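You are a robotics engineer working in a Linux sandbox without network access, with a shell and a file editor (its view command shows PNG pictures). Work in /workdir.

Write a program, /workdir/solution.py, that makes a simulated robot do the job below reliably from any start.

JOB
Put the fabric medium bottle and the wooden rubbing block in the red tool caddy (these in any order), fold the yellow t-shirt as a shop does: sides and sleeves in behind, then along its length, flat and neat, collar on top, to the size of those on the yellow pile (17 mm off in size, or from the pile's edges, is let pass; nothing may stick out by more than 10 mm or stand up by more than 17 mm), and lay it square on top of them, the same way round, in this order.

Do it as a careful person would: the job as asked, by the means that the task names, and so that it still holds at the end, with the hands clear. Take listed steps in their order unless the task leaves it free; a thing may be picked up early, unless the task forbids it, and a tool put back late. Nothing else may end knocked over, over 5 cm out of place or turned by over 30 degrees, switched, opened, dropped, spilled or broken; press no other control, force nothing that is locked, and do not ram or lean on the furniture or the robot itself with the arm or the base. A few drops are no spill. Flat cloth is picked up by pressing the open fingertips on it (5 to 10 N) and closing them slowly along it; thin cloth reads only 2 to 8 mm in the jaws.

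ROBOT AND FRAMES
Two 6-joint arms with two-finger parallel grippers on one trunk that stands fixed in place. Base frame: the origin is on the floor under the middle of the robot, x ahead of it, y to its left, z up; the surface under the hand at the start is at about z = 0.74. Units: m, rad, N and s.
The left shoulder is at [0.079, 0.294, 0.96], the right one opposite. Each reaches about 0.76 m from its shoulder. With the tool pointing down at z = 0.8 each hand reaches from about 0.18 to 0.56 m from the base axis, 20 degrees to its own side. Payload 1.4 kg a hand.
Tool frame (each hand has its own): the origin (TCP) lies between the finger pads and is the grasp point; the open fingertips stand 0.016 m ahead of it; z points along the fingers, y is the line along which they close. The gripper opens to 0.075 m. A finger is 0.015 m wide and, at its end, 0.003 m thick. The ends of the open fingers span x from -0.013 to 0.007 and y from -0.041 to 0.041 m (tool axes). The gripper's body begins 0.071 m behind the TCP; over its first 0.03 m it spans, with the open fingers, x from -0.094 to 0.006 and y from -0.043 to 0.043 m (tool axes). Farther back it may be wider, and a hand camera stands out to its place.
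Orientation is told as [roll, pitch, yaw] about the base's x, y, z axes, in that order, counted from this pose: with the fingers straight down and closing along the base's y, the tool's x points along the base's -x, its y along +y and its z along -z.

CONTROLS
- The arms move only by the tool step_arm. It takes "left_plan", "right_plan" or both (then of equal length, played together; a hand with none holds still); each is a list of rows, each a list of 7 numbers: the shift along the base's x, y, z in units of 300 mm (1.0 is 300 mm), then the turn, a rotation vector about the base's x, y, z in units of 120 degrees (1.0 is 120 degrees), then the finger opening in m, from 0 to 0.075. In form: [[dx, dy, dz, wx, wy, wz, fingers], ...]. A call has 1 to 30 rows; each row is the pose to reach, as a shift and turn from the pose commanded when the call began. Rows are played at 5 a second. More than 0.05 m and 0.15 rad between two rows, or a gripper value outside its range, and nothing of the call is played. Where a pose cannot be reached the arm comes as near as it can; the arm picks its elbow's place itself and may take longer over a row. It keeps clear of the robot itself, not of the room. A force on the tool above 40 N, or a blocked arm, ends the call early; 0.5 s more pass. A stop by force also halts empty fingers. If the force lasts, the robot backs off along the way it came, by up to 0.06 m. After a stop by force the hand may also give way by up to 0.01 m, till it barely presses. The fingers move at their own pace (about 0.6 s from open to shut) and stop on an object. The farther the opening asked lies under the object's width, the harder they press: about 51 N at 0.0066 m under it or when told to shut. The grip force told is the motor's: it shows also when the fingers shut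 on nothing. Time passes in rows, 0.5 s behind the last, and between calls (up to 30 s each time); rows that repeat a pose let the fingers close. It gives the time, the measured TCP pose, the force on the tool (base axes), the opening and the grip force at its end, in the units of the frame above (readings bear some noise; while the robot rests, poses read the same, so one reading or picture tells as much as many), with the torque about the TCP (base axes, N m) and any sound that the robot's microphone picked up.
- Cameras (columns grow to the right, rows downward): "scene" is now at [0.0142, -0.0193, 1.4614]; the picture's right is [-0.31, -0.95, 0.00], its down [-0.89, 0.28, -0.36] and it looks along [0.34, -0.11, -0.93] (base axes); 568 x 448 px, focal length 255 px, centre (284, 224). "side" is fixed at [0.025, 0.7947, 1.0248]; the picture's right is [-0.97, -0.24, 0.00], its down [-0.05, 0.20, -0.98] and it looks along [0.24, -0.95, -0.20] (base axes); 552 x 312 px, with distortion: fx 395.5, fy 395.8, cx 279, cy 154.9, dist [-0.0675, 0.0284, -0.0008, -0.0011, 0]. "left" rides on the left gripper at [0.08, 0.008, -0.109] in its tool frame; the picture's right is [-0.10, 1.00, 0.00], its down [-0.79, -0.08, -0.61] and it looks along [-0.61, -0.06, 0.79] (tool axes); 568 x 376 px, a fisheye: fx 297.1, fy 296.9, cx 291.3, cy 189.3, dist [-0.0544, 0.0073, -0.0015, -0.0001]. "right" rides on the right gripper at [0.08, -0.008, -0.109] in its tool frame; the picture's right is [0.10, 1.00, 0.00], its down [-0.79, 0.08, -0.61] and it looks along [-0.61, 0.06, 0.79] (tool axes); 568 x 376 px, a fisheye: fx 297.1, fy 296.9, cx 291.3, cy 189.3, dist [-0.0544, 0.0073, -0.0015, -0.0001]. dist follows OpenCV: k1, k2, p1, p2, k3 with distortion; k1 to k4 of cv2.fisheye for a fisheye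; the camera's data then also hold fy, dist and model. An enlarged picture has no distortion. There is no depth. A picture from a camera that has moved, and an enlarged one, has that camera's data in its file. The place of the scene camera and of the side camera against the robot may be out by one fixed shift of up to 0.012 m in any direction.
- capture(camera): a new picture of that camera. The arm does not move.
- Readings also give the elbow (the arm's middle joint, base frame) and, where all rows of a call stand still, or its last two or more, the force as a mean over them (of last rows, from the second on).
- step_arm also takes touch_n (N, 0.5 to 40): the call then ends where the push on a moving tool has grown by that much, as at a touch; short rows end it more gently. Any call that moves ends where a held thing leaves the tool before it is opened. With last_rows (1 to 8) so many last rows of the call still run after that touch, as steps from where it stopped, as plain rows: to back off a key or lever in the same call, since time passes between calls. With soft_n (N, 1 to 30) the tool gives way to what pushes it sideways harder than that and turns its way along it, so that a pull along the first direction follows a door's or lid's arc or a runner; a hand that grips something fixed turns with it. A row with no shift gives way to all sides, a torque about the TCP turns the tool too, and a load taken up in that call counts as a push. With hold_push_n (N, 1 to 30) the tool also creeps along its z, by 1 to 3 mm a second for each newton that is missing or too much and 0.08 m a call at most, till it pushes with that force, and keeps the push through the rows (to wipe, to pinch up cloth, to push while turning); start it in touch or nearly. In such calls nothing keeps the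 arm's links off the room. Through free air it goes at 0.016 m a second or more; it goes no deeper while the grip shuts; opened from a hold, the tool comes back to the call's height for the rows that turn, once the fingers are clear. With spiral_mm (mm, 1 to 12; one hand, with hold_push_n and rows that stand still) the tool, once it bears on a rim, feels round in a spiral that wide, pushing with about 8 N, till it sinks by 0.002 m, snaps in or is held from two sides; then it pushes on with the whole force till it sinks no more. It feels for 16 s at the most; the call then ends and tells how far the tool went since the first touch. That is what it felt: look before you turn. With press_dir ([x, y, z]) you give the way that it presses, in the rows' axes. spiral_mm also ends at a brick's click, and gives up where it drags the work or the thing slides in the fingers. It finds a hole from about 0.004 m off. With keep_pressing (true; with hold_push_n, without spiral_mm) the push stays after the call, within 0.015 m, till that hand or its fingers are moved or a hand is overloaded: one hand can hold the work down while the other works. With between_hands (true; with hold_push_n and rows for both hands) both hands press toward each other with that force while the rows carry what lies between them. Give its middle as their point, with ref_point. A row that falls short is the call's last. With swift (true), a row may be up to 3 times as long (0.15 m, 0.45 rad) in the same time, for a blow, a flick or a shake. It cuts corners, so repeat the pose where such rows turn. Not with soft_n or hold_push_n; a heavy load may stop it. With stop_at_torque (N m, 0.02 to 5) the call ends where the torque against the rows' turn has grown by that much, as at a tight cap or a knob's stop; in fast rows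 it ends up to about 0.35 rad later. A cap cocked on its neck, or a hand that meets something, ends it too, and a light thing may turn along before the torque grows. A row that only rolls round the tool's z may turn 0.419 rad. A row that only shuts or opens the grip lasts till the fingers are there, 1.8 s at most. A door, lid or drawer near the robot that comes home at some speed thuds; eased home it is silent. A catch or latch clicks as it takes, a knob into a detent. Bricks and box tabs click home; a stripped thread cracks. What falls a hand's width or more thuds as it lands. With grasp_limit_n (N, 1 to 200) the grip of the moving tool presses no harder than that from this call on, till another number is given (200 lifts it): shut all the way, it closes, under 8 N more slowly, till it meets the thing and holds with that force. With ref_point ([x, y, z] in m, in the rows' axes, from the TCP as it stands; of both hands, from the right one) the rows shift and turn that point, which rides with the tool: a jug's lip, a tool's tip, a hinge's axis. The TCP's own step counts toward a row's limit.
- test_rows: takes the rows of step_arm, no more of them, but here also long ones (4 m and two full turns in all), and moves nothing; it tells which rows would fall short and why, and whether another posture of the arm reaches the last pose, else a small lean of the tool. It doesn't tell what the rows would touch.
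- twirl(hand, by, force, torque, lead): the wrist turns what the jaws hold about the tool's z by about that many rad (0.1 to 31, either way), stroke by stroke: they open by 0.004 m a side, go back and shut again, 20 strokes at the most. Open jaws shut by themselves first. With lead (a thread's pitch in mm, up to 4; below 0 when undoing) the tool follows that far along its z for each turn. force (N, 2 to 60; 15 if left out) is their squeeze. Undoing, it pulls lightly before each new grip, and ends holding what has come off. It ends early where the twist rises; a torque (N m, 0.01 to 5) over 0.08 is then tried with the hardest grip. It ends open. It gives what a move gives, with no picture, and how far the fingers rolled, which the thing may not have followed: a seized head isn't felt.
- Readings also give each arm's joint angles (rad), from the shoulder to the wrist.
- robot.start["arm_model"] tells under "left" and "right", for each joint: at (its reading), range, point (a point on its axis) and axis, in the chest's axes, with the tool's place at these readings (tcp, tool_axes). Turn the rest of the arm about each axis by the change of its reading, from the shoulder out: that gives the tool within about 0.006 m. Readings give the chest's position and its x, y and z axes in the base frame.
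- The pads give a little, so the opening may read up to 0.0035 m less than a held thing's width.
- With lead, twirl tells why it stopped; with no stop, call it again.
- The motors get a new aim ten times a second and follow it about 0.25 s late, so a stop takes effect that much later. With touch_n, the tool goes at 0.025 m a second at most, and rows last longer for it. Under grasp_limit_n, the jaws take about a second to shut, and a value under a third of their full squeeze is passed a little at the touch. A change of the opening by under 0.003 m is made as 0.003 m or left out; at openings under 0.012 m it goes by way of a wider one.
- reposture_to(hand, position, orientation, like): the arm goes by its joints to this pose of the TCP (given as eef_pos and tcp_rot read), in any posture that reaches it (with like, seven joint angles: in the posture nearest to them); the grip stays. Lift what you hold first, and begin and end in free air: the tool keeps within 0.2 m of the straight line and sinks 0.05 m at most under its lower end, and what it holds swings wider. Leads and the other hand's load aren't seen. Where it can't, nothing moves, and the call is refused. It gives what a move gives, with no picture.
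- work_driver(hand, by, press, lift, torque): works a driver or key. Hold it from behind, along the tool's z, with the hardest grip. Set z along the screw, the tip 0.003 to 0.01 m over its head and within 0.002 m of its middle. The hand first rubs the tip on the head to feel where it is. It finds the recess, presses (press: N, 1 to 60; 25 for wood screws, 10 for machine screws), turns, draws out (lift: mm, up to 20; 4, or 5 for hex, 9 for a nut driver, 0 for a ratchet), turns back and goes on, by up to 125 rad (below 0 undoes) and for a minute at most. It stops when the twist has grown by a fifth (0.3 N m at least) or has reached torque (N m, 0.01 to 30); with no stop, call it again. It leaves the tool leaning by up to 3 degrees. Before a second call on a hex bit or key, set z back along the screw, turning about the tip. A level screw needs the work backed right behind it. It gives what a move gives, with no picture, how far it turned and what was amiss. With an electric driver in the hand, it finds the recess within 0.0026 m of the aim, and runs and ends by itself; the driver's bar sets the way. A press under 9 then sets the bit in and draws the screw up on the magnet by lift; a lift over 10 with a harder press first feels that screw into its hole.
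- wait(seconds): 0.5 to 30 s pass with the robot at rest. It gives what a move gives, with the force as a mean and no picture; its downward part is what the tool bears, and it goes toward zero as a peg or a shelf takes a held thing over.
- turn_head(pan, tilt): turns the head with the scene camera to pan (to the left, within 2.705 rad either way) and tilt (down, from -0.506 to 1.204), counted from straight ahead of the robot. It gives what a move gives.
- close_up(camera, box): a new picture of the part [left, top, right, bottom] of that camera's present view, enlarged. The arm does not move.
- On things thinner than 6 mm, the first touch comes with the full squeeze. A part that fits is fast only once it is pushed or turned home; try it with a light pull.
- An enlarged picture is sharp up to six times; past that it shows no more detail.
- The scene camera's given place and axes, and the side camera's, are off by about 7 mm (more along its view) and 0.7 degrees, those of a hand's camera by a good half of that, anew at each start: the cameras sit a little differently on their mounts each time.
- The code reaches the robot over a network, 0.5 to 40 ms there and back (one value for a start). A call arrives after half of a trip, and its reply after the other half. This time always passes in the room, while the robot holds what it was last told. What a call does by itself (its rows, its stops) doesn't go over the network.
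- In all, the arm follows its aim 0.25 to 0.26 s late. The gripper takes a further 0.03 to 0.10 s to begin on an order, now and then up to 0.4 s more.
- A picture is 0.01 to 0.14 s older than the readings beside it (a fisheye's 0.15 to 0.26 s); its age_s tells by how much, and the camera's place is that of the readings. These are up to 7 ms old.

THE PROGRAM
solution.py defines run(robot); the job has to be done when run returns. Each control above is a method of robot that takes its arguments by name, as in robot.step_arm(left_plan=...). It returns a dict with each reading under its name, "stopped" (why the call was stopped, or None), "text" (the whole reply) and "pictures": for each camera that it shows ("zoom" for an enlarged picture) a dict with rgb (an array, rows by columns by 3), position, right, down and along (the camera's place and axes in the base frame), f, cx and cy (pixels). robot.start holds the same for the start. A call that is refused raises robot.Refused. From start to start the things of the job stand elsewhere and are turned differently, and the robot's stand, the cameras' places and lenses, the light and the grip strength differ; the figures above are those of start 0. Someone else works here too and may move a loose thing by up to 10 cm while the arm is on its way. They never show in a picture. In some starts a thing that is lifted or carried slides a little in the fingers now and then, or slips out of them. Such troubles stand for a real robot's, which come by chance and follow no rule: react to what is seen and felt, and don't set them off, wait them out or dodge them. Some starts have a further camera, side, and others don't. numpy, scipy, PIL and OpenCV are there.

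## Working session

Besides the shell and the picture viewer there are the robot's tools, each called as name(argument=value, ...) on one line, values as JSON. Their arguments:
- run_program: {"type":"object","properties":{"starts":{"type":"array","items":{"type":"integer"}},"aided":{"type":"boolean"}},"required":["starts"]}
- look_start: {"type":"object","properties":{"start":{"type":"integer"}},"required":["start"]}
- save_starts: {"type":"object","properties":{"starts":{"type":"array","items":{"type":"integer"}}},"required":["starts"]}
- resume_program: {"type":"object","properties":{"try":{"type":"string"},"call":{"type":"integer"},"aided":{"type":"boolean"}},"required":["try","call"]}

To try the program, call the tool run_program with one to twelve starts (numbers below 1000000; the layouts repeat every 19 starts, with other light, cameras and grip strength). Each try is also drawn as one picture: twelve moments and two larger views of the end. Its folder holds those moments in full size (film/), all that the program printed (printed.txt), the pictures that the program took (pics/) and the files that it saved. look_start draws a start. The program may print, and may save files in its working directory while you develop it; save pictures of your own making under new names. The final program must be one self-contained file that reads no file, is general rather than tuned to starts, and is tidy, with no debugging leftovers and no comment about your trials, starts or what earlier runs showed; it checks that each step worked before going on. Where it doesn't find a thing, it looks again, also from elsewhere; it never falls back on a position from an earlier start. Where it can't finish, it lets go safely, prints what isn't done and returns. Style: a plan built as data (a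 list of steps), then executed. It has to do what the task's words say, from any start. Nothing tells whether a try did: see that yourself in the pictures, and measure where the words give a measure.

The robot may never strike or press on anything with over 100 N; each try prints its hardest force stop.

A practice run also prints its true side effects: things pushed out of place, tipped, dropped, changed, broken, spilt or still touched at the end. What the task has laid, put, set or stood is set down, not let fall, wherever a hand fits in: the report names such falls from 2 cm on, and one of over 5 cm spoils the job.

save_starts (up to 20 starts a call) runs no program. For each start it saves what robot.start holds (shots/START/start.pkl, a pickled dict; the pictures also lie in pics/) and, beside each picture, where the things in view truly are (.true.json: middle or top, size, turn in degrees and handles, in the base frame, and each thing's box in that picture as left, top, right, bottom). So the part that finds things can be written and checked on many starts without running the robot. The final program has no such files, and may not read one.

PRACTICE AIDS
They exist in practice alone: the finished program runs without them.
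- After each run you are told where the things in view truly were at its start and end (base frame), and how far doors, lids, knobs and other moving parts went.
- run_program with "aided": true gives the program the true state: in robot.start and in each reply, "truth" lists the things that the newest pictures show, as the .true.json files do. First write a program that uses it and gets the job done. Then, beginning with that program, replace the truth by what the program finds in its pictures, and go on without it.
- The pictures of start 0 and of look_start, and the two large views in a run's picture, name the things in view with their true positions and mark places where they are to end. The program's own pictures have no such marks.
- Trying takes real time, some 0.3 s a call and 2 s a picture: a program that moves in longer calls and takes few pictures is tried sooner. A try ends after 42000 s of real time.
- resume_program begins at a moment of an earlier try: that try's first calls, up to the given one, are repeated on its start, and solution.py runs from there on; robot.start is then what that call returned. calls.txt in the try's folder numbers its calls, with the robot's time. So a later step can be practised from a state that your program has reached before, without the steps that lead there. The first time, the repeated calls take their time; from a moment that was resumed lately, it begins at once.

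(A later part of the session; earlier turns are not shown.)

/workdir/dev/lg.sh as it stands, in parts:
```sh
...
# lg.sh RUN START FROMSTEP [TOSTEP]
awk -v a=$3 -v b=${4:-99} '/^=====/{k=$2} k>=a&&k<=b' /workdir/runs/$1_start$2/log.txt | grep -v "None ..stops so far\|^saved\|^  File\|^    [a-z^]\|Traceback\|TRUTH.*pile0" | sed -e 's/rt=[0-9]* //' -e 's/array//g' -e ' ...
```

```bash
cd /workdir; cat src/e_job.py; cat solution.py; cat dev/harness.py
```

```text
# ---------------------------------------------------------------- the job

class Job:
    """The robot, and what is known of the table."""

    def __init__(self, robot):
        self.robot = robot
        self.arms = Arms(robot)
        self.overview = None
        self.scene_error = np.zeros(6)
        self.camera_shifts = {hand: [] for hand in HANDS}
        self.table_edge = None
        self.shirt = None
        self.marks = None
        self.packet_length = None
        self.packet_edges = None
        self.pile = None
        self.pile_top = None
        self.pile_home = None
        self.caddy = None
        self.things = {}

    def scene_view(self, picture):
        view = View(picture)
        return view.moved(self.scene_error, view.position)

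    def look_round(self):
        self.overview = self.scene_view(self.robot.capture(camera="scene")["pictures"]["scene"])
        return self.overview

    def look(self, box):
        """An enlarged scene picture of a box on the table."""
        corners = [(x, y, z) for x in box[:2] for y in box[2:] for z in (TABLE_Z, TABLE_Z + 0.1)]
        pixels = np.clip(self.overview.project(corners), 0, self.overview.light.shape[::-1]).astype(int)
        reply = self.robot.close_up(camera="scene", box=[*pixels.min(0).tolist(), *pixels.max(0).tolist()])
        return self.scene_view(reply["pictures"]["zoom"])

    def sight(self, hand, outline):
        """Learns where a hand truly is from how its camera sees a known outline. Returns its view if it does."""
        view, pose = View(self.robot.capture(camera=hand)["pictures"][hand]), self.arms.read(hand)
        axes, shifts = attitude(pose.lean), self.camera_shifts[hand]
        if pose.opening > 0.04 and self.arms.aim[hand].opening > 0.04 and pose.tip[2] > CLOTH_Z + 0.04:
            fingertips = pose.tip + [(0.01, side * (pose.opening / 2 + 0.0015), 0) for side in (1, -1)] @ axes.T
            shift = camera_shift(view, fingertips)
            shifts += [] if shift is None else [shift @ axes]
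        view.position = view.position + axes @ np.median(shifts or [np.zeros(3)], 0)
        return self.arms.calibrate(hand, view, outline)

    def approach(self, goals):
        """Brings the hands in from above and from the left, which takes up the play in the joints alike each time."""
        self.arms.move({hand: [goal.shifted(raised(0.028 * unit(heading(goal.tip - SHOULDERS[hand]) + 90), 0.02)), goal]
                        for hand, goal in goals.items()})

    def home_in(self, goals, outline):
        """Brings the hands to their goals, looks, and returns how far each trails its command."""
        self.approach(goals)
        for hand in goals:
            self.sight(hand, outline)
        return {hand: self.arms.measured(hand).tip - self.arms.aim[hand].tip for hand in goals}

    def avoid(self, name, points, top):
        box = box_round(points, 0.0)
        self.arms.obstacles[name] = ((box[0], box[2], 0.0), (box[1], box[3], top))

    def set_pile(self, frame, top):
        self.pile, self.pile_top = frame, top
        self.avoid("pile", frame.at(CORNERS * [FOLDED_LENGTH, FOLDED_WIDTH]), top)


def shirt_box(frame):
    return box_round(frame.place(SHIRT_OUTLINE), 0.03)


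def see_print(job, near, z):
    """Looks for the print on top of the pile, first near a point, then all over the table. Also returns the view."""
    for _ in range(3):
        box = box_round(near, 0.19)
        view = job.look(box)
        for oval in find_prints(view, box, z):
            if not is_shirts_print(job, oval) and np.linalg.norm(oval.origin - near) < 0.12:
                return oval, view
        ovals = find_prints(job.look(TABLE_AREA), TABLE_AREA, z)
        near = next((oval.at(-PRINT_ON_PILE) for oval in ovals if not is_shirts_print(job, oval)), near)
    raise Trouble("the pile is not in view")


def is_shirts_print(job, oval):
    return job.shirt and np.linalg.norm(job.shirt.local(oval.origin) - [PRINT_ON_SHIRT, PRINT_FROM_COLLAR], axis=1).min() < 0.08


def see_pile(job, near):
    """The frame of the top shirt of the pile: the origin in its middle, u toward the collar."""
    oval, view = see_print(job, near, PILE_Z)
    guess = oval.shifted(-PRINT_ON_PILE)
    return (fit_outline(view, guess, PILE_OUTLINE) or [guess])[0]


def survey(job):
    """Finds the shirt, the pile and the table's edge, and brings the cameras and the hands to agree."""
    arms = job.arms
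    arms.park(rise=0.0)
    for pan, tilt in ((-0.15, 1.0), (-0.3, 1.1), (0.0, 0.9)):
        job.robot.turn_head(pan=pan, tilt=tilt)
        guess = guess_shirt(job.look_round())
        view = guess and job.look(shirt_box(guess))
        fit = guess and fit_outline(view, guess, SHIRT_OUTLINE, tilt=0.02)
        if fit:
            break
    else:
        raise Trouble("no flat t-shirt in view")
    shirt, job.scene_error = fit
    outline = chart(view.moved(job.scene_error, view.position), shirt_box(shirt), CLOTH_Z)
    arms.move({"left": [Pose(raised(shirt.at((0.1, 0.15)), 0.88), (-30, 0, 0), 0.045)],
               "right": [Pose(raised(shirt.at((0.28, -0.13)), 0.88), (0, 20, 0), 0.045)]})
    for hand in HANDS:
        job.sight(hand, outline)
    common = np.mean([arms.offset(hand, arms.aim[hand]) for hand in HANDS], 0) @ LEVEL
    job.scene_error[:3] -= common
    job.shirt = Frame(shirt.origin - common[:2], shirt.angle)
    for hand in HANDS:
        arms.correct(hand, -common)
    arms.park(rise=0.0)

    view = job.look_round()
    green = view.patches(view.colour("table"), TABLE_AREA, [TABLE_Z], 0.01, cell=0.002)[0]
    job.table_edge = np.percentile(green[:, 0], 0.2)
    arms.obstacles["wall"] = ((-1, -2, 0), (2, green[:, 1].min() + 0.008, 2))
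    others = [patch.mean(0) for patch in cloth_patches(view, TABLE_AREA, [PILE_Z], 0.02, cell=0.003)
              if np.linalg.norm(patch.mean(0) - job.shirt.at(SHIRT_MIDDLE)) > 0.2]
    job.pile_home = see_pile(job, (others or [job.shirt.origin])[0])
    job.set_pile(job.pile_home, PILE_Z)


# ---------------------------------------------------------------- the caddy

@dataclass(frozen=True)
class Thing:
    """Something to be put away. `place` and `set_yaws` are in the caddy's frame."""
    name: str
    find: object
    size: tuple
    height: float
    grip_height: float
    opening: float
    place: tuple
    set_yaws: tuple


BOTTLE = Thing("bottle", find_bottle, (0.04, 0.04), 0.1, 0.046, 0.075, (-0.05, 0.008), (-10, -30, 10))
BLOCK = Thing("block", find_block, (0.07, 0.042), 0.034, 0.026, 0.064, (0.032, -0.003), (12, 24, 36))
CARRY_HEIGHT = 0.08
CADDY_VIEWPOINT = (-0.05, -0.15)


def in_caddy(job, frame):
    return (abs(job.caddy.local(frame.origin)) < CADDY_SIZE / 2 - 0.015).all()


def look_for(job, thing):
    """Looks for a thing and the caddy, first where they are kept, then all over the table."""
    middle = job.shirt.at(SHIRT_MIDDLE)
    for box in ((job.table_edge - 0.01, middle[0] + 0.17, middle[1] + 0.08, middle[1] + 0.52),
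                (job.table_edge - 0.01, middle[0] + 0.35, middle[1] - 0.3, middle[1] + 0.6)):
        view = job.look(box)
        job.caddy = find_caddy(view, box) or job.caddy
        job.things = {other: other.find(view, box) for other in (BOTTLE, BLOCK)}
        if job.things[thing] and job.caddy:
            job.avoid("caddy", job.caddy.at(CORNERS * CADDY_SIZE), TABLE_Z + CADDY_HEIGHT)
            return job.things[thing]
    return None


def finger_room(job, thing, grip):
    """The least gap between the open fingers, set round `grip`, and whatever stands beside a thing."""
    fingers = grip.at([(0, side * (thing.opening / 2 + 0.003)) for side in (1, -1)])
    others = [(frame, other.size) for other, frame in job.things.items() if frame and other is not thing]
    return min(np.linalg.norm(np.maximum(abs(frame.local(fingers)) - np.divide(size, 2), 0), axis=1).min()
               for frame, size in others + [(job.caddy, CADDY_SIZE)])


def roomiest(job, thing, grip):
    """The grip, shifted sideways so that a finger beside a neighbour goes down the middle of the gap."""
    play = (thing.opening - thing.size[1]) / 2
    return grip.shifted((0, max(np.linspace(-0.005, 0.005, 11), key=lambda aside: min(
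        finger_room(job, thing, grip.shifted((0, aside))), play - abs(aside)))))


def hold_pose(thing, point, floor, lean):
    return Pose(raised(point, TABLE_Z + floor + thing.grip_height) + attitude(lean) @ TCP_TO_TIP, lean, thing.opening)


def grips(job, thing, frame):
    """The left hand's poses for taking a thing and for setting it in the caddy, with one pitch for both."""
    azimuth = heading(frame.origin - SHOULDERS["left"][:2])
    if thing is BOTTLE:
        yaws = sorted(0.7 * azimuth + np.array(sorted(range(-80, 81, 10), key=abs)),
                      key=lambda yaw: -min(finger_room(job, thing, Frame(frame.origin, yaw)), 0.025))
    else:
        yaws = [(frame.angle - azimuth + 70) % 180 + azimuth - 70]
    for roll, yaw, pitch, set_yaw in itertools.product((0, -10, 10, -20, 20), yaws, sorted(range(-36, 40, 2), key=abs), thing.set_yaws):
        poses = (hold_pose(thing, roomiest(job, thing, Frame(frame.origin, yaw)).origin, 0.0, (yaw, pitch, roll)),
                 hold_pose(thing, job.caddy.at(thing.place), 0.004, (job.caddy.angle + set_yaw, pitch, 0)))
        if all(job.arms.allows("left", pose.tip, pose.lean)[0] for pose in poses):
            return poses
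    raise Trouble(f"the {thing.name} is out of reach")


def left_hand_view(job):
    return job.sight("left", job.shirt.place(SHIRT_OUTLINE))


def hover_over(job, thing, frame):
    """Brings the left hand over a thing, following it if it has been moved. Returns where it is."""
    for _ in range(3):
        take, _ = grips(job, thing, frame)
        job.arms.move({"left": [replace(take, tip=raised(take.tip, max(TABLE_Z + thing.height + 0.03, 0.825)))]})
        view = left_hand_view(job)
        seen = thing.find(view, box_round(frame.origin, 0.15)) if view else frame
        if seen is None or np.linalg.norm(seen.origin - frame.origin) < 0.025:
            return seen
        frame = seen
    return None


def holds(job, thing):
    return abs(job.arms.width("left") - thing.size[1]) < 0.011


def pick_up(job, thing, take):
    """Lowers the open fingers round a thing, a little to one side if a finger lands on something, and lifts it."""
    arms = job.arms
    arms.move({"left": [replace(take, tip=raised(take.tip, arms.aim["left"].tip[2]))]}, 0.03)
    for aside in (0.0, -0.004, 0.004, -0.008):
        above = take.shifted(raised(aside * unit(take.lean[0] + 90), thing.height - thing.grip_height + 0.034))
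        arms.move({"left": [above]}, 0.03)
        for _ in range(2):
            arms.settle({"left": above}, keep=LEVEL)
        sink = arms.measured("left").tip[2] - take.tip[2]
        arms.play([{"left": arms.aim["left"].shifted(-sink * UP)}], pace=0.01, touch_n=12)
        if arms.measured("left").tip[2] < take.tip[2] + 0.009:
            arms.grip(["left"], 0.0, grasp_limit_n=35)
            return holds(job, thing) and arms.move({"left": [take.shifted(CARRY_HEIGHT * UP).opened(0.0)]}, 0.03)
        arms.play([{"left": arms.aim["left"].shifted(0.02 * UP)}])
    return False


def set_in_caddy(job, thing, put):
    """Looks at the caddy from beside it, then lowers what the left hand holds onto its floor."""
    arms = job.arms
    above = put.shifted(CARRY_HEIGHT * UP).opened(0.0)
    if not arms.move({"left": [replace(above, tip=raised(job.caddy.at(CADDY_VIEWPOINT), above.tip[2]))]}, 0.03):
        return
    view = left_hand_view(job)
    seen = view and find_caddy(view, box_round(job.caddy.origin, 0.25))
    caddy = seen if seen and np.linalg.norm(seen.origin - job.caddy.origin) > 0.04 else job.caddy
    above = above.shifted(raised(caddy.at(thing.place) - job.caddy.at(thing.place), 0.0))
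    if not arms.move({"left": [above.shifted(raised(-0.1 * caddy.axes[1], 0.0)), above]}, 0.03):
        return
    for _ in range(2):
        arms.settle({"left": above})
        arms.play([{"left": arms.aim["left"].shifted(-(CARRY_HEIGHT + 0.012) * UP)}], pace=0.008, touch_n=6)
        if arms.measured("left").tip[2] < put.tip[2] + 0.024 or not holds(job, thing):
            return
        inward = caddy.at(np.multiply(thing.place, (0.6, 0))) - caddy.at(thing.place)
        arms.play([{"left": above}, {"left": (above := above.shifted(raised(inward, 0.0)))}], pace=0.03)


def set_down_and_clear(job, hand, thing):
    """Lowers whatever the hand still holds until it is borne, opens the fingers and parks the hand."""
    arms = job.arms
    lowest = TABLE_Z + thing.grip_height - 0.024
    if holds(job, thing) and arms.measured(hand).tip[2] > lowest + 0.036:
        arms.play([{hand: replace(arms.aim[hand], tip=raised(arms.aim[hand].tip, lowest))}], pace=0.008, touch_n=6)
    arms.grip([hand], max(0.056, arms.aim[hand].opening), grasp_limit_n=200)
    arms.park([hand], rise=max(0.88 - arms.aim[hand].tip[2], 0.0))


def put_in_caddy(job, thing):
    for _ in range(6):
        frame = look_for(job, thing)
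        if frame is None:
            continue
        if in_caddy(job, frame):
            job.avoid(thing.name, frame.at(CORNERS * 0.024), TABLE_Z + thing.height + 0.004)
            return
        frame = hover_over(job, thing, frame)
        if frame:
            take, put = grips(job, thing, frame)
            if pick_up(job, thing, take):
                set_in_caddy(job, thing, put)
        set_down_and_clear(job, "left", thing)
    raise Trouble(f"the {thing.name} is not in the caddy")
import sys; sys.path.insert(0,'/workdir/dev')
from harness import *
def side(spy,pts):
    if 'sv' not in spy.__dict__:
        try: spy.sv=M.View(spy.capture(camera='side')['pictures']['side'])
        except spy.Refused: spy.sv=None
    if spy.sv is None: return
    px=spy.sv.project(np.array(pts)); lo=np.maximum(px.min(0),0).astype(int); hi=np.minimum(px.max(0),(552,312)).astype(int)
    spy.close_up(camera='side',box=[*lo.tolist(),*hi.tolist()])
def hook(job,tag):
    spy=job.robot; log('HOOK',tag)
    if tag=='strip': side(spy,[(.2,-.04,.72),(.75,-.04,.72),(.2,-.2,.85)])
    elif tag=='top':
        x,y=job.arms.aim['left'].tip[:2]
        side(spy,[(x-.06,y+.05,.73),(x+.28,y+.05,.73),(x-.06,y-.15,.86),(x+.28,y-.15,.86)])
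    else:
        x,y=job.pile.origin if tag in('laid','done','home','over','climb') else job.shirt.at((-.115,0))
        d=.3 if tag in('over','climb') else .16
        side(spy,[(x-.16,y+.1,.73),(x+d,y+.1,.73),(x-.16,y-.1,.88),(x+d,y-.1,.88)])
        if tag in('done',): job.look((x-.17,x+.17,y-.17,y+.17))
    spy.wait(seconds=.5); truth(spy,tag)
M.Job.hook=hook
def run(robot):
    if (robot.start.get('clock') or 0)>1 or 'zoom' in robot.start['pictures']:
        resumed(robot)
    else: drive(robot)
def resumed(robot):
    class R:
        def __init__(s): s.start=dict(pickle.load(open('/workdir/shots/0/start.pkl','rb')),truth=[]); s.Refused=robot.Refused
        def __getattr__(s,n): return getattr(robot,n)
    drive(R(),steps=[9,10],resume=f'/workdir/runs/037_start{START}/state8.pkl')
"""dev wrapper: logs every call, pickles the job after each step, can resume."""
import sys,os,re,time,pickle,builtins,traceback,shutil,inspect
import numpy as np
sys.path.insert(0,'/workdir')
shutil.copy('/workdir/main.py','main_used.py')
import main as M
np.set_printoptions(precision=4,suppress=True,linewidth=200)
LOG=open('log.txt','a',buffering=1)
def log(*a): builtins.print(*a,file=LOG)
M.print=log
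START=int(re.findall(r'start(\d+)',os.getcwd())[0])
class Spy:
    def __init__(s,robot): s.r=robot; s.Refused=robot.Refused; s.start=robot.start; s.n=0; s.t0=time.time(); s.job=None; s.T={}; s.pend=None; s.note(robot.start)
    def note(s,r):
        for t in r.get('truth') or []:
            n=t['name']
            if 'folded' in n: n='pile' if t['centre'][2]>0.76 else 'pile0'
            s.T[n]=t
    def flush(s):
        if s.pend:
            tag,hs,r=s.pend; s.pend=None; a=s.job.arms
            for h in hs:
                m=a.measured(h)
                log(f"{tag} {h[0].upper()} p={m.tip} e={np.round((m.tip-a.aim[h].tip)*1000).astype(int)} lean={np.round(m.lean).astype(int)} F={r[h+'_wrist_force']} w={r[h+'_width']} g={r[h+'_gripper_force']}")
            extra=[t for t in r['text'].split('\n') if not t.startswith(('clock','left_','right_','chest','head')) and 'joints allow' not in t and not t.startswith('stops so far')]
            if extra or r['stopped']: log('    !',r['stopped'],extra)
    def __getattr__(s,name):
        f=getattr(s.r,name)
        def g(**kw):
            s.flush()
            r=f(**kw); s.n+=1; s.note(r)
            st=[x.function for x in inspect.stack(0) if x.filename.endswith('main.py') and x.function not in('play','<genexpr>','<dictcomp>')]
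            tag=f"#{s.n} t={r.get('clock')} rt={time.time()-s.t0:.0f} {'<'.join(st[:2])}"
            if name=='step_arm':
                hs=[h for h in M.HANDS if h+'_plan' in kw]; s.pend=(tag+f" n={len(kw[hs[0]+'_plan'])}",hs,r)
            elif name=='test_rows':
                if 'fall short' in r['text']: log(tag,'TEST',r['text'][:300])
            else: log(tag,name,kw)
            return r
        return g
def wrap(name):
    f=getattr(M,name)
    def g(*a,**k):
        r=f(*a,**k)
        d=r
        if name=='measure_packet': d=(a[0].shirt,round(a[0].packet_length,4))
        if name=='register': d=((r.motion*[1000,1000,1000,57,57,57]).round(1),r.matched)
        log('   >',name,d); return r
    setattr(M,name,g)
for n in 'register see_pile find_caddy measure_packet measure_shirt look_for hover_over'.split():
    if hasattr(M,n): wrap(n)
def truth(spy,tag=''):
    for k in('yellow t-shirt','pile','pile0'):
        if k in spy.T: log('TRUTH',tag,k,{a:b for a,b in spy.T[k].items() if a not in('name','box','size','foot_top_z')})
def drive(robot,steps=None,resume=None,after=None):
    spy=Spy(robot); job=M.Job(spy); spy.job=job
    if resume:
        d=pickle.load(open(resume,'rb')); spy.n=d.pop('n'); job.__dict__.update(d); job.robot=spy; job.arms.robot=spy
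    for k,(name,action,*args) in enumerate(M.PLAN):
        if steps is not None and k not in steps: continue
        log('=====',k,name)
        try: action(job,*args)
        except Exception as e:
            spy.flush(); log('FAILED',traceback.format_exc()); print('FAILED at',k,repr(e))
            try:
                job.arms.grip(M.HANDS,0.03); job.arms.park(); job.look((0.17,0.75,-0.5,0.2)); truth(spy)
            except Exception: log(traceback.format_exc())
            return job
        spy.flush(); log('errors',{h:np.r_[e[:3]*1000,np.degrees(e[3:])].round(1) for h,e in job.arms.errors.items()}); truth(spy,'(last seen)')
        job.robot=job.arms.robot=None
        pickle.dump(dict(job.__dict__,n=spy.n),open(f'state{k}.pkl','wb')); job.robot=job.arms.robot=spy
        log('saved',k,'at call',spy.n)
        if after: after(k,job,spy)
    return job
```

```bash
cd /workdir; for v in 034 035 036 037; do echo "=== $v"; awk '/^def push_pile/,/^def is_home/' dev/src_$v/f_fold.py | head -32; grep -h "^PUSH_STEP\|^PUSH_DOWN" dev/src_$v/f_fold.py; done; ls runs | tail -40 | tr '\n' ' '
```

```text
=== 034
def push_pile(job, goal):
    """Slides the pile toward goal with the fingertips on the table against its foot."""
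    arms = job.arms
    poses, end = max((stroke(job, goal, lean) for lean in PUSH_LEANS), key=lambda found: len(found[0]))
    if len(poses) < 3:
        raise Trouble("the hand does not get beside the pile")
    arms.move({"right": [poses[0].shifted(0.11 * UP)]})
    arms.settle({"right": poses[0]}, keep=LEVEL)
    arms.play([{"right": replace(arms.aim["right"], tip=raised(arms.aim["right"].tip, TABLE_Z + 0.02))}], pace=0.02)
    if arms.touch_down(["right"], PUSH_DOWN) and arms.measured("right").tip[2] < TABLE_Z + 0.03:
        level = arms.aim["right"].tip[2] - poses[0].tip[2]
        arms.play([{"right": pose.shifted(level * UP)} for pose in poses[1:]], hold_push_n=PUSH_DOWN, **DOWNWARD)
        job.set_pile(end, job.pile_top)
        arms.play([{"right": arms.aim["right"].shifted(raised(0.025 * end.axes[1], 0.012))}])
    arms.park(["right"], rise=0.1)


def return_pile(job):
    """Slides the pile back to its place, following it by the print of the shirt that now lies on top."""
    home, job.shirt = job.pile_home, None
    marker, _ = see_print(job, job.pile.origin, job.pile_top)
    slip, twist = marker.local(job.pile.origin), job.pile.angle - marker.angle
    for _ in range(5):
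        push_pile(job, home)
        marker, _ = see_print(job, job.pile.origin, job.pile_top)
        job.set_pile(Frame(marker.at(slip), marker.angle + twist), job.pile_top)
        print("PILE", job.pile, home)
        job.hook("home")
        if np.linalg.norm(job.pile.origin - home.origin) < 0.028 and abs(job.pile.angle - home.angle) < 15:
            return
    raise Trouble("the pile is not back in its place")
=== 035
def push_pile(job, goal):
    """Slides the pile toward goal with the fingertips against its foot, just clear of the table."""
    arms = job.arms
    poses, end = max((stroke(job, goal, lean) for lean in PUSH_LEANS), key=lambda found: len(found[0]))
    if len(poses) < 3:
        raise Trouble("the hand does not get beside the pile")
    arms.move({"right": [poses[0].shifted(0.11 * UP)]})
    arms.settle({"right": poses[0]}, keep=LEVEL)
    arms.play([{"right": replace(arms.aim["right"], tip=raised(arms.aim["right"].tip, TABLE_Z + 0.02))}], pace=0.02)
    if arms.touch_down(["right"], PUSH_DOWN) and arms.measured("right").tip[2] < TABLE_Z + 0.03:
        level = arms.measured("right").tip[2] + PUSH_HEIGHT - poses[0].tip[2]
        if arms.play([{"right": pose.shifted(level * UP)} for pose in poses]):
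            arms.settle({"right": poses[-1]}, keep=LEVEL)
        job.set_pile(end, job.pile_top)
        arms.play([{"right": arms.aim["right"].shifted(raised(0.025 * end.axes[1], 0.012))}])
    arms.park(["right"], rise=0.1)


def return_pile(job):
    """Slides the pile back to its place, following it by the print of the shirt that now lies on top."""
    home, job.shirt = job.pile_home, None
    marker, _ = see_print(job, job.pile.origin, job.pile_top)
    slip, twist = marker.local(job.pile.origin), job.pile.angle - marker.angle
    for _ in range(5):
        push_pile(job, home)
        marker, _ = see_print(job, job.pile.origin, job.pile_top)
        job.set_pile(Frame(marker.at(slip), marker.angle + twist), job.pile_top)
        print("PILE", job.pile, home)
        job.hook("home")
        if np.linalg.norm(job.pile.origin - home.origin) < 0.028 and abs(job.pile.angle - home.angle) < 15:
            return
    raise Trouble("the pile is not back in its place")
=== 036
def push_pile(job, goal):
    """Slides the pile toward goal with the fingertips against its foot, just clear of the table."""
    arms = job.arms
    poses, end = max((stroke(job, course(job.pile, goal), lean) for lean in PUSH_LEANS), key=lambda found: len(found[0]))
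    if len(poses) < 3:
        raise Trouble("the hand does not get beside the pile")
    arms.move({"right": [poses[0].shifted(0.11 * UP)]})
    arms.settle({"right": poses[0]}, keep=LEVEL)
    arms.play([{"right": replace(arms.aim["right"], tip=raised(arms.aim["right"].tip, TABLE_Z + 0.02))}], pace=0.02)
    if arms.touch_down(["right"], PUSH_DOWN) and arms.measured("right").tip[2] < TABLE_Z + 0.03:
        level = arms.measured("right").tip[2] + PUSH_HEIGHT - poses[0].tip[2]
        if arms.play([{"right": pose.shifted(level * UP)} for pose in poses]):
            arms.settle({"right": poses[-1]}, keep=LEVEL)
        job.set_pile(end, job.pile_top)
        arms.play([{"right": arms.aim["right"].shifted(raised(0.025 * end.axes[1], 0.012))}])
    arms.park(["right"], rise=0.1)


def return_pile(job):
    """Slides the pile back to its place, following it by the print of the shirt that now lies on top."""
    home, job.shirt = job.pile_home, None
    marker, _ = see_print(job, job.pile.origin, job.pile_top)
    slip, twist = marker.local(job.pile.origin), job.pile.angle - marker.angle
    for _ in range(6):
        push_pile(job, home)
        marker, _ = see_print(job, job.pile.origin, job.pile_top)
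        job.set_pile(Frame(marker.at(slip), marker.angle + twist), job.pile_top)
        print("PILE", job.pile, home)
        job.hook("home")
        if job.pile.local(home.origin)[1] > -0.018:
            break
    if np.linalg.norm(job.pile.origin - home.origin) > 0.045 or abs(job.pile.angle - home.angle) > 25:
=== 037
def push_pile(job, goal):
    """Slides the pile toward goal with the fingertips against its foot, just clear of the table."""
    arms = job.arms
    poses, end = stroke(job, goal)
    if len(poses) < 3:
        raise Trouble("the hand does not get beside the pile")
    arms.move({"right": [poses[0].shifted(0.11 * UP)]})
    arms.settle({"right": poses[0]}, keep=LEVEL)
    arms.play([{"right": replace(arms.aim["right"], tip=raised(arms.aim["right"].tip, TABLE_Z + 0.016))}], pace=0.02)
    if arms.touch_down(["right"], PUSH_DOWN) and arms.measured("right").tip[2] < TABLE_Z + 0.03:
        level = arms.measured("right").tip[2] + PUSH_HEIGHT - poses[0].tip[2]
        if arms.play([{"right": pose.shifted(level * UP)} for pose in poses]):
            arms.settle({"right": poses[-1]}, keep=LEVEL)
        job.pile = end
        arms.play([{"right": arms.aim["right"].shifted(raised(0.025 * end.axes[1], 0.012))}])
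    arms.park(["right"], rise=0.1)


def is_home(pile, home):
029_start10 030_start10 031_start1 031_start10 031_start13 031_start18 031_start2 031_start4 032_start10 033_start10 034_start10 034_start12 034_start18 034_start2 034_start4 034_start9 035_start10 035_start12 035_start18 035_start2 035_start4 035_start7 036_start10 036_start12 036_start28 036_start4 036_start40 036_start7 037_start12 037_start14 037_start17 037_start4 037_start40 037_start9 038_start12 038_start14 038_start17 038_start4 038_start40 038_start9 
```

```bash
cd /workdir; for r in 035 036 037; do for d in runs/${r}_start*; do if grep -q "===== 10" $d/log.txt; then echo "## $d"; awk '/===== 10/,0' $d/log.txt | grep -v "^   >\|close_up\|reposture\|wait\|capture\|park\|HOOK\|yellow" | cut -c1-175 | sed 's/rt=[0-9]* //; s/ w=.*//' | head -${N:-22}; fi; done; done | head -150
```

```text
## runs/035_start10
===== 10 slide the pile back to its place
#237 t=256.7 move<push_pile n=24 R p=[0.343  0.0272 0.8619] e=[-4 -1  2] lean=[88 -2 -2] F=[0.9, 0.7, 1.5]
#238 t=257.6 settle<push_pile n=1 R p=[0.3498 0.0315 0.8617] e=[0 3 2] lean=[88 -1 -3] F=[-3.7, -3.7, -0.1]
#239 t=259.2 push_pile<return_pile n=5 R p=[0.3473 0.0278 0.7631] e=[-3 -1  3] lean=[88 -2 -2] F=[-0.6, 0.1, 3.4]
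#240 t=260.3 touch_down<push_pile n=3 R p=[0.3485 0.0301 0.7568] e=[-2  1  6] lean=[88 -2 -3] F=[-1.0, -0.2, 3.4]
#241 t=261.4 touch_down<push_pile n=3 R p=[0.3485 0.0299 0.7521] e=[-2  1  6] lean=[88 -2 -3] F=[-1.3, -0.3, 3.0]
#242 t=262.6 touch_down<push_pile n=3 R p=[0.3482 0.0295 0.7467] e=[-2  1  6] lean=[88 -2 -3] F=[-1.1, -1.0, 2.6]
#243 t=263.7 touch_down<push_pile n=3 R p=[0.3485 0.0297 0.741 ] e=[-2  1  6] lean=[88 -2 -3] F=[-3.0, -2.0, 1.3]
#244 t=264.9 touch_down<push_pile n=3 R p=[0.3487 0.0296 0.7382] e=[-1  1  6] lean=[88 -2 -3] F=[-5.1, -4.9, 8.3]
#245 t=266.0 touch_down<push_pile n=3 R p=[0.3488 0.0296 0.7385] e=[-1  1  6] lean=[88 -2 -3] F=[5.1, 7.2, 7.1]
#246 t=270.0 push_pile<return_pile n=17 R p=[ 0.3614 -0.2783  0.7463] e=[-2  3  0] lean=[85 -5  1] F=[4.8, 2.6, -2.6]
#247 t=270.7 settle<push_pile n=1 R p=[ 0.3632 -0.28    0.7459] e=[-2  4 -1] lean=[85 -5  1] F=[-0.3, 1.4, -0.6]
#248 t=271.5 push_pile<return_pile n=1 R p=[ 0.3695 -0.2575  0.7568] e=[ 3  1 -2] lean=[87 -5  0] F=[1.0, 0.5, -3.2]
PILE Frame(origin=array([ 0.3295, -0.3782]), angle=np.float64(-8.04321396459398)) Frame(origin=array([ 0.3678, -0.5472]), angle=np.float64(-5.89354380432878))
TRUTH home pile {'centre': [0.33, -0.372, 0.771], 'yaw': -97.0, 'tilt': 0}
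TRUTH home pile0 {'centre': [0.34, -0.378, 0.75], 'yaw': -99.0, 'tilt': 0}
#256 t=285.0 move<push_pile n=24 R p=[ 0.3197 -0.2636  0.8607] e=[-5  1  1] lean=[ 81 -11   1] F=[-1.0, -0.1, 1.9]
#257 t=285.8 settle<push_pile n=1 R p=[ 0.325  -0.2645  0.8603] e=[-3  0  0] lean=[ 81 -12   0] F=[-6.0, -1.0, -0.4]
#258 t=287.3 push_pile<return_pile n=5 R p=[ 0.3233 -0.2656  0.7624] e=[-4 -1  2] lean=[ 81 -12   1] F=[-0.2, 1.4, 2.0]
#259 t=288.4 touch_down<push_pile n=3 R p=[ 0.3264 -0.2644  0.756 ] e=[-1  1  6] lean=[ 81 -12   0] F=[-0.8, 0.3, 2.3]
#260 t=289.6 touch_down<push_pile n=3 R p=[ 0.3263 -0.264   0.7506] e=[-2  1  6] lean=[ 81 -12   0] F=[-0.3, -0.5, 1.5]
#261 t=290.7 touch_down<push_pile n=3 R p=[ 0.3258 -0.2646  0.7456] e=[-2  0  6] lean=[ 81 -12   0] F=[-0.4, -0.1, 3.2]
## runs/035_start12
===== 10 slide the pile back to its place
#239 t=252.4 move<push_pile n=25 R p=[0.3567 0.0182 0.8619] e=[-4 -2  2] lean=[86 -6 -2] F=[-7.2, -9.0, -0.8]
#240 t=253.1 settle<push_pile n=1 R p=[0.3631 0.0232 0.8614] e=[-1  1  1] lean=[86 -5 -3] F=[-7.6, -8.7, -2.0]
#241 t=254.7 push_pile<return_pile n=5 R p=[0.361  0.0199 0.7639] e=[-3 -2  4] lean=[87 -6 -2] F=[-1.5, -0.2, 2.5]
#242 t=255.9 touch_down<push_pile n=3 R p=[0.3622 0.0211 0.7564] e=[-2 -1  6] lean=[87 -6 -2] F=[0.5, 1.4, 2.9]
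#243 t=257.0 touch_down<push_pile n=3 R p=[0.3626 0.0216 0.7517] e=[-1  0  6] lean=[87 -6 -3] F=[-3.0, -2.7, 2.9]
#244 t=258.1 touch_down<push_pile n=3 R p=[0.3627 0.0216 0.7465] e=[-1  0  6] lean=[87 -6 -3] F=[-1.2, -0.1, 4.0]
#245 t=259.2 touch_down<push_pile n=3 R p=[0.3629 0.0212 0.7412] e=[-1  0  6] lean=[87 -6 -3] F=[0.4, 1.6, 5.6]
#246 t=260.4 touch_down<push_pile n=3 R p=[0.3627 0.0215 0.7408] e=[-1  0  6] lean=[87 -6 -3] F=[-5.2, -6.2, 6.8]
#247 t=264.3 push_pile<return_pile n=17 R p=[ 0.3382 -0.2976  0.7461] e=[-4  1 -3] lean=[ 90 -11   1] F=[3.1, 2.5, -3.9]
#248 t=265.0 settle<push_pile n=1 R p=[ 0.3418 -0.2979  0.747 ] e=[-3  2 -2] lean=[ 91 -11   1] F=[0.0, 0.9, -3.5]
#249 t=265.8 push_pile<return_pile n=1 R p=[ 0.348  -0.2742  0.7574] e=[ 4  1 -3] lean=[ 92 -11   0] F=[1.6, 0.4, -3.0]
PILE Frame(origin=array([ 0.3329, -0.3984]), angle=np.float64(-11.080501157453696)) Frame(origin=array([ 0.3375, -0.6105]), angle=np.float64(4.591618248082397))
TRUTH home pile {'centre': [0.339, -0.407, 0.771], 'yaw': -92.0, 'tilt': 0}
TRUTH home pile0 {'centre': [0.351, -0.409, 0.75], 'yaw': -96.0, 'tilt': 0}
#257 t=279.7 move<push_pile n=24 R p=[ 0.3388 -0.284   0.8602] e=[-4  2  0] lean=[ 78 -11   1] F=[-1.1, 0.7, 2.7]
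#258 t=280.4 settle<push_pile n=1 R p=[ 0.3418 -0.2863  0.859 ] e=[-4  1 -1] lean=[ 78 -12   0] F=[-5.9, -1.5, 0.7]
#259 t=281.9 push_pile<return_pile n=5 R p=[ 0.3415 -0.2861  0.7617] e=[-4  2  2] lean=[ 79 -12   1] F=[-0.3, -0.3, 1.7]
#260 t=283.0 touch_down<push_pile n=3 R p=[ 0.3444 -0.2858  0.7555] e=[-1  2  6] lean=[ 79 -12   0] F=[-0.6, 0.0, 3.2]
#261 t=284.2 touch_down<push_pile n=3 R p=[ 0.3444 -0.2856  0.7497] e=[-1  2  6] lean=[ 79 -12   0] F=[-0.5, 0.3, 2.1]
#262 t=285.3 touch_down<push_pile n=3 R p=[ 0.3438 -0.2861  0.7448] e=[-1  2  6] lean=[ 79 -12   0] F=[-1.5, -0.9, 2.7]
#263 t=286.4 touch_down<push_pile n=3 R p=[ 0.344  -0.2858  0.7399] e=[-1  2  6] lean=[ 79 -12   0] F=[-1.3, 1.1, 3.1]
## runs/035_start18
===== 10 slide the pile back to its place
#242 t=266.0 move<push_pile n=24 R p=[0.3408 0.0345 0.8627] e=[-5 -1  3] lean=[88 -2 -2] F=[0.3, 0.2, 0.6]
#243 t=266.7 settle<push_pile n=1 R p=[0.3475 0.0375 0.861 ] e=[-3  1  1] lean=[88 -1 -3] F=[-6.1, -9.0, -0.9]
#244 t=268.2 push_pile<return_pile n=5 R p=[0.3469 0.0364 0.7626] e=[-3  0  3] lean=[88 -2 -3] F=[-1.2, -0.2, 3.3]
#245 t=269.4 touch_down<push_pile n=3 R p=[0.348  0.0377 0.7569] e=[-2  1  6] lean=[88 -1 -3] F=[-1.5, -0.3, 3.0]
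#246 t=270.5 touch_down<push_pile n=3 R p=[0.3481 0.0374 0.751 ] e=[-2  1  6] lean=[88 -2 -3] F=[-2.2, -2.6, 2.0]
#247 t=271.6 touch_down<push_pile n=3 R p=[0.3482 0.0376 0.7458] e=[-2  1  6] lean=[88 -2 -3] F=[-4.1, -3.9, 2.4]
#248 t=272.8 touch_down<push_pile n=3 R p=[0.3482 0.0376 0.7405] e=[-2  1  6] lean=[88 -2 -3] F=[-1.5, -2.0, 2.1]
#249 t=273.9 touch_down<push_pile n=3 R p=[0.348  0.0374 0.7376] e=[-2  1  6] lean=[88 -2 -3] F=[-2.2, -2.8, 8.0]
#250 t=275.1 touch_down<push_pile n=3 R p=[0.348  0.0373 0.7375] e=[-2  1  6] lean=[88 -2 -3] F=[-2.3, -2.1, 7.9]
#251 t=279.0 push_pile<return_pile n=17 R p=[ 0.3801 -0.273   0.7446] e=[-4  4 -1] lean=[87 -5  1] F=[3.9, 2.4, -2.6]
#252 t=279.8 settle<push_pile n=1 R p=[ 0.386  -0.2749  0.7457] e=[0 5 0] lean=[88 -5  0] F=[-3.9, 0.4, 1.4]
#253 t=280.5 push_pile<return_pile n=1 R p=[ 0.3891 -0.2535  0.7565] e=[ 2  1 -1] lean=[89 -5  0] F=[0.3, 0.4, -3.0]
PILE Frame(origin=array([ 0.3456, -0.3723]), angle=np.float64(-11.939012364270267)) Frame(origin=array([ 0.404 , -0.4863]), angle=np.float64(-1.932568125709957))
TRUTH home pile {'centre': [0.337, -0.376, 0.771], 'yaw': -101.0, 'tilt': 0}
TRUTH home pile0 {'centre': [0.347, -0.377, 0.75], 'yaw': -101.0, 'tilt': 0}
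#261 t=294.1 move<push_pile n=24 R p=[ 0.3381 -0.253   0.8622] e=[-4  4  2] lean=[ 77 -11   1] F=[0.2, 0.5, 1.5]
#262 t=294.9 settle<push_pile n=1 R p=[ 0.3415 -0.2577  0.8608] e=[-3  2  1] lean=[ 77 -12   1] F=[-5.8, -1.0, 0.6]
#263 t=296.4 push_pile<return_pile n=5 R p=[ 0.3392 -0.2598  0.7627] e=[-5  0  3] lean=[ 78 -12   1] F=[-0.7, 0.8, 1.4]
#264 t=297.5 touch_down<push_pile n=3 R p=[ 0.3422 -0.2588  0.7559] e=[-2  1  6] lean=[ 78 -12   0] F=[-0.3, -0.5, 2.4]
#265 t=298.7 touch_down<push_pile n=3 R p=[ 0.3425 -0.259   0.7506] e=[-2  1  6] lean=[ 78 -12   0] F=[0.0, 1.1, 3.6]
#266 t=299.8 touch_down<push_pile n=3 R p=[ 0.342  -0.259   0.7455] e=[-3  1  6] lean=[ 78 -12   0] F=[-0.5, -0.4, 3.3]
## runs/035_start2
===== 10 slide the pile back to its place
#298 t=321.7 move<push_pile n=25 R p=[ 0.3384 -0.0213  0.8586] e=[ 1  4 -1] lean=[ 88 -10   0] F=[-4.5, -6.3, -1.7]
#299 t=322.4 settle<push_pile n=1 R p=[ 0.3376 -0.0258  0.8594] e=[ 1  2 -1] lean=[ 88 -12   0] F=[3.4, 5.1, 0.7]
#300 t=324.0 push_pile<return_pile n=5 R p=[ 0.3327 -0.0292  0.7638] e=[-4 -2  4] lean=[ 88 -12   1] F=[-1.1, -0.4, 2.0]
#301 t=325.1 touch_down<push_pile n=3 R p=[ 0.3339 -0.0283  0.7561] e=[-3 -1  6] lean=[ 88 -12   0] F=[-0.8, -1.1, 3.7]
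#302 t=326.3 touch_down<push_pile n=3 R p=[ 0.3341 -0.0267  0.7497] e=[-3  1  6] lean=[ 89 -12   0] F=[-2.1, -2.6, 3.7]
#303 t=327.5 touch_down<push_pile n=3 R p=[ 0.3349 -0.0273  0.745 ] e=[-2  0  6] lean=[ 89 -12   0] F=[-0.4, 0.5, 4.5]
#304 t=328.6 touch_down<push_pile n=3 R p=[ 0.3351 -0.0273  0.7445] e=[-2  0  6] lean=[ 89 -12   0] F=[-4.5, -5.9, 7.7]
#305 t=332.6 push_pile<return_pile n=17 R p=[ 0.3722 -0.3372  0.7518] e=[-8  2 -1] lean=[ 89 -11   1] F=[3.9, 1.9, -2.2]
#306 t=333.4 settle<push_pile n=1 R p=[ 0.381  -0.3393  0.7532] e=[-5  2  1] lean=[ 90 -11   0] F=[-5.2, -0.2, 2.0]
#307 t=334.1 push_pile<return_pile n=1 R p=[ 0.3848 -0.315   0.7622] e=[-1  1 -2] lean=[ 92 -12   0] F=[1.5, 0.4, -4.4]
PILE Frame(origin=array([ 0.3678, -0.4381]), angle=np.float64(-13.050757484453133)) Frame(origin=array([ 0.43  , -0.6863]), angle=np.float64(2.053384659974439))
TRUTH home pile {'centre': [0.358, -0.438, 0.771], 'yaw': -100.0, 'tilt': 0}
TRUTH home pile0 {'centre': [0.367, -0.442, 0.75], 'yaw': -100.0, 'tilt': 0}
#315 t=348.2 move<push_pile n=24 R p=[ 0.3601 -0.3213  0.8622] e=[-6  1  2] lean=[ 76 -19   1] F=[-0.8, 0.0, 2.0]
#316 t=349.0 settle<push_pile n=1 R p=[ 0.3666 -0.3227  0.8611] e=[-4  1  1] lean=[ 76 -19   0] F=[-4.4, -0.5, 0.9]
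#317 t=350.5 push_pile<return_pile n=5 R p=[ 0.366  -0.3231  0.7642] e=[-5  1  4] lean=[ 76 -20   1] F=[-0.1, 1.7, 2.1]
#318 t=351.7 touch_down<push_pile n=3 R p=[ 0.3686 -0.3225  0.756 ] e=[-2  1  6] lean=[ 76 -20   0] F=[0.3, 0.3, 3.1]
#319 t=352.8 touch_down<push_pile n=3 R p=[ 0.3682 -0.3224  0.7494] e=[-2  1  6] lean=[ 76 -20   0] F=[-0.8, 0.1, 2.8]
#320 t=354.0 touch_down<push_pile n=3 R p=[ 0.3685 -0.3237  0.7432] e=[-2  0  6] lean=[ 76 -20   0] F=[-2.0, 0.3, 4.3]
#321 t=355.2 touch_down<push_pile n=3 R p=[ 0.3687 -0.3273  0.7414] e=[-2 -4  6] lean=[ 77 -21   0] F=[-2.8, 0.7, 9.1]
#322 t=356.3 touch_down<push_pile n=3 R p=[ 0.3686 -0.3275  0.7418] e=[-2 -4  6] lean=[ 77 -21   0] F=[1.9, 2.2, 4.8]
## runs/035_start4
===== 10 slide the pile back to its place
#253 t=276.7 move<push_pile n=26 R p=[0.3446 0.0168 0.8594] e=[-2  2 -1] lean=[ 89 -11  -3] F=[-7.0, -9.1, -0.7]
#254 t=278.2 push_pile<return_pile n=5 R p=[0.3451 0.0145 0.7628] e=[-2  0  3] lean=[ 89 -12  -3] F=[-1.6, -1.2, 1.8]
#255 t=279.3 touch_down<push_pile n=3 R p=[0.3456 0.0153 0.7548] e=[-1  1  6] lean=[ 89 -12  -3] F=[-4.0, -3.9, 1.8]
#256 t=280.5 touch_down<push_pile n=3 R p=[0.3459 0.0156 0.7489] e=[-1  1  6] lean=[ 89 -12  -3] F=[-1.5, -0.5, 3.1]
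#257 t=281.6 touch_down<push_pile n=3 R p=[0.3459 0.0153 0.7477] e=[-1  1  6] lean=[ 89 -12  -3] F=[0.2, 1.8, 8.9]
#258 t=285.6 push_pile<return_pile n=17 R p=[ 0.4121 -0.2988  0.7536] e=[-4  3 -2] lean=[ 87 -11   1] F=[3.9, 1.6, -2.9]
#259 t=286.3 settle<push_pile n=1 R p=[ 0.4158 -0.3005  0.7544] e=[-4  4 -1] lean=[ 88 -11   0] F=[-3.9, 0.3, 1.1]
#260 t=287.0 push_pile<return_pile n=1 R p=[ 0.4241 -0.2797  0.765 ] e=[ 4  0 -3] lean=[ 89 -12  -1] F=[-0.1, -0.7, -1.7]
PILE Frame(origin=array([ 0.4046, -0.4   ]), angle=np.float64(-16.674031228785978)) Frame(origin=array([ 0.4444, -0.4735]), angle=np.float64(-2.128198967019071))
TRUTH home pile {'centre': [0.395, -0.405, 0.771], 'yaw': -103.0, 'tilt': 0}
TRUTH home pile0 {'centre': [0.408, -0.408, 0.75], 'yaw': -103.0, 'tilt': 0}
#268 t=300.6 move<push_pile n=23 R p=[ 0.4062 -0.2821  0.8621] e=[-4  3  2] lean=[ 72 -11   1] F=[-0.4, -0.2, 1.2]
#269 t=301.3 settle<push_pile n=1 R p=[ 0.4119 -0.2853  0.8609] e=[-1  1  1] lean=[ 73 -12   0] F=[-7.3, -1.5, -0.4]
#270 t=302.8 push_pile<return_pile n=5 R p=[ 0.4106 -0.2861  0.7632] e=[-3  1  3] lean=[ 73 -12   1] F=[0.4, 0.6, 3.4]
#271 t=303.9 touch_down<push_pile n=3 R p=[ 0.4124 -0.2856  0.7563] e=[-1  1  6] lean=[ 73 -12   0] F=[-1.8, 0.0, 2.8]
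#272 t=305.1 touch_down<push_pile n=3 R p=[ 0.4131 -0.2851  0.7506] e=[0 2 6] lean=[ 73 -12   0] F=[-0.7, -0.1, 3.5]
#273 t=306.2 touch_down<push_pile n=3 R p=[ 0.413  -0.2854  0.7452] e=[0 1 6] lean=[ 73 -12   0] F=[-0.6, 0.5, 4.2]
#274 t=307.3 touch_down<push_pile n=3 R p=[ 0.4128 -0.2858  0.7437] e=[-1  1  6] lean=[ 73 -12   0] F=[-1.7, 0.4, 11.1]
#275 t=308.8 push_pile<return_pile n=5 R p=[ 0.4149 -0.3766  0.7499] e=[-5  4 -2] lean=[ 85 -11   1] F=[3.6, 0.3, -1.9]
#276 t=309.6 settle<push_pile n=1 R p=[ 0.4227 -0.3797  0.7518] e=[-1  4  0] lean=[ 87 -11   0] F=[-5.5, 2.1, 2.0]
#277 t=310.3 push_pile<return_pile n=1 R p=[ 0.4299 -0.3593  0.7621] e=[ 5 -1 -2] lean=[ 89 -12   0] F=[1.0, -0.1, -3.1]
## runs/036_start10
===== 10 slide the pile back to its place
#220 t=254.9 move<push_pile n=24 R p=[0.3477 0.0327 0.8608] e=[-4  2  1] lean=[89 -1 -2] F=[-4.9, -9.1, -1.1]
#221 t=255.6 settle<push_pile n=1 R p=[0.3521 0.0317 0.8612] e=[-2  2  1] lean=[89 -1 -3] F=[-2.1, -2.2, 1.0]
#222 t=257.1 push_pile<return_pile n=5 R p=[0.3504 0.0288 0.7635] e=[-3 -1  4] lean=[89 -2 -2] F=[-0.5, -0.8, 2.1]
#223 t=258.3 touch_down<push_pile n=3 R p=[0.3519 0.0303 0.7568] e=[-2  0  6] lean=[89 -2 -3] F=[-2.9, -2.3, 2.0]
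#224 t=259.4 touch_down<push_pile n=3 R p=[0.3524 0.0308 0.7519] e=[-1  1  6] lean=[89 -2 -3] F=[-0.5, 0.0, 2.5]
#225 t=260.6 touch_down<push_pile n=3 R p=[0.3523 0.03   0.7466] e=[-1  0  6] lean=[89 -2 -3] F=[-0.6, -0.1, 2.8]
#226 t=261.7 touch_down<push_pile n=3 R p=[0.3525 0.0307 0.7415] e=[-1  1  6] lean=[89 -2 -3] F=[-1.0, -0.9, 2.9]
#227 t=262.8 touch_down<push_pile n=3 R p=[0.3521 0.0303 0.7389] e=[-2  0  6] lean=[89 -2 -3] F=[-4.1, -6.7, 7.0]
#228 t=264.0 touch_down<push_pile n=3 R p=[0.3521 0.0303 0.7392] e=[-2  0  6] lean=[89 -2 -3] F=[-3.9, -5.8, 6.3]
#229 t=267.3 push_pile<return_pile n=14 R p=[ 0.3486 -0.2206  0.7468] e=[-4  2  0] lean=[93 -5  1] F=[3.4, 3.6, -1.8]
#230 t=268.1 settle<push_pile n=1 R p=[ 0.3542 -0.2216  0.7474] e=[-1  2  0] lean=[94 -5  0] F=[-2.3, 0.4, 1.0]
#231 t=268.8 push_pile<return_pile n=1 R p=[ 0.3568 -0.1977  0.7583] e=[ 3  1 -1] lean=[95 -5  0] F=[-1.2, -0.6, -2.1]
PILE Frame(origin=array([ 0.3516, -0.3235]), angle=np.float64(2.232334740579765)) Frame(origin=array([ 0.3674, -0.5476]), angle=np.float64(-5.588072874012696))
TRUTH home pile {'centre': [0.354, -0.32, 0.771], 'yaw': -87.0, 'tilt': 0}
TRUTH home pile0 {'centre': [0.364, -0.317, 0.75], 'yaw': -90.0, 'tilt': 0}
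#239 t=282.9 move<push_pile n=25 R p=[ 0.3461 -0.2058  0.862 ] e=[-4  2  2] lean=[ 91 -11   1] F=[-1.8, 0.0, 2.5]
#240 t=283.6 settle<push_pile n=1 R p=[ 0.3501 -0.2075  0.8605] e=[-3  1  1] lean=[ 92 -12   0] F=[-5.6, -2.6, -1.0]
#241 t=285.2 push_pile<return_pile n=5 R p=[ 0.3493 -0.2093  0.7626] e=[-4 -1  3] lean=[ 92 -12   1] F=[-0.8, 0.1, 2.1]
#242 t=286.3 touch_down<push_pile n=3 R p=[ 0.3518 -0.2077  0.7566] e=[-1  1  6] lean=[ 92 -12   0] F=[-0.9, 1.0, 2.8]
#243 t=287.4 touch_down<push_pile n=3 R p=[ 0.3514 -0.2081  0.7508] e=[-2  0  6] lean=[ 92 -12   0] F=[-0.7, 0.3, 2.4]
#244 t=288.6 touch_down<push_pile n=3 R p=[ 0.3511 -0.2076  0.7456] e=[-2  1  6] lean=[ 92 -12   0] F=[-0.9, -0.1, 3.0]
## runs/036_start28
===== 10 slide the pile back to its place
#242 t=272.5 move<push_pile n=23 R p=[0.3866 0.0508 0.8613] e=[-3  3  1] lean=[85  5 -2] F=[-6.6, -8.9, -2.6]
#243 t=273.2 settle<push_pile n=1 R p=[0.3895 0.0477 0.8608] e=[-2  2  1] lean=[85  4 -3] F=[3.2, 3.8, 1.6]
#244 t=274.8 push_pile<return_pile n=5 R p=[0.3876 0.0454 0.7626] e=[-3  0  3] lean=[85  4 -2] F=[-1.6, -1.3, 3.2]
#245 t=276.0 touch_down<push_pile n=3 R p=[0.3887 0.0465 0.7574] e=[-2  1  6] lean=[85  4 -2] F=[-0.4, -0.4, 2.0]
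#246 t=277.1 touch_down<push_pile n=3 R p=[0.3888 0.0466 0.7523] e=[-2  1  6] lean=[85  4 -3] F=[-0.6, -0.4, 3.4]
#247 t=278.3 touch_down<push_pile n=3 R p=[0.3887 0.0463 0.7465] e=[-2  1  6] lean=[85  4 -2] F=[-4.1, -3.3, 2.2]
#248 t=279.4 touch_down<push_pile n=3 R p=[0.3883 0.0463 0.7456] e=[-3  1  6] lean=[85  4 -2] F=[0.6, 1.4, 8.7]
#249 t=282.8 push_pile<return_pile n=14 R p=[ 0.3799 -0.2033  0.7516] e=[-5  2 -2] lean=[108   1   1] F=[4.2, 3.6, -2.5]
#250 t=283.5 settle<push_pile n=1 R p=[ 0.3848 -0.2038  0.7531] e=[-3  3  0] lean=[109   1   0] F=[-3.9, 0.0, 0.1]
#251 t=284.2 push_pile<return_pile n=1 R p=[ 0.3808 -0.1821  0.7634] e=[ 1  1 -2] lean=[110   0   0] F=[-0.1, 0.0, -4.4]
```

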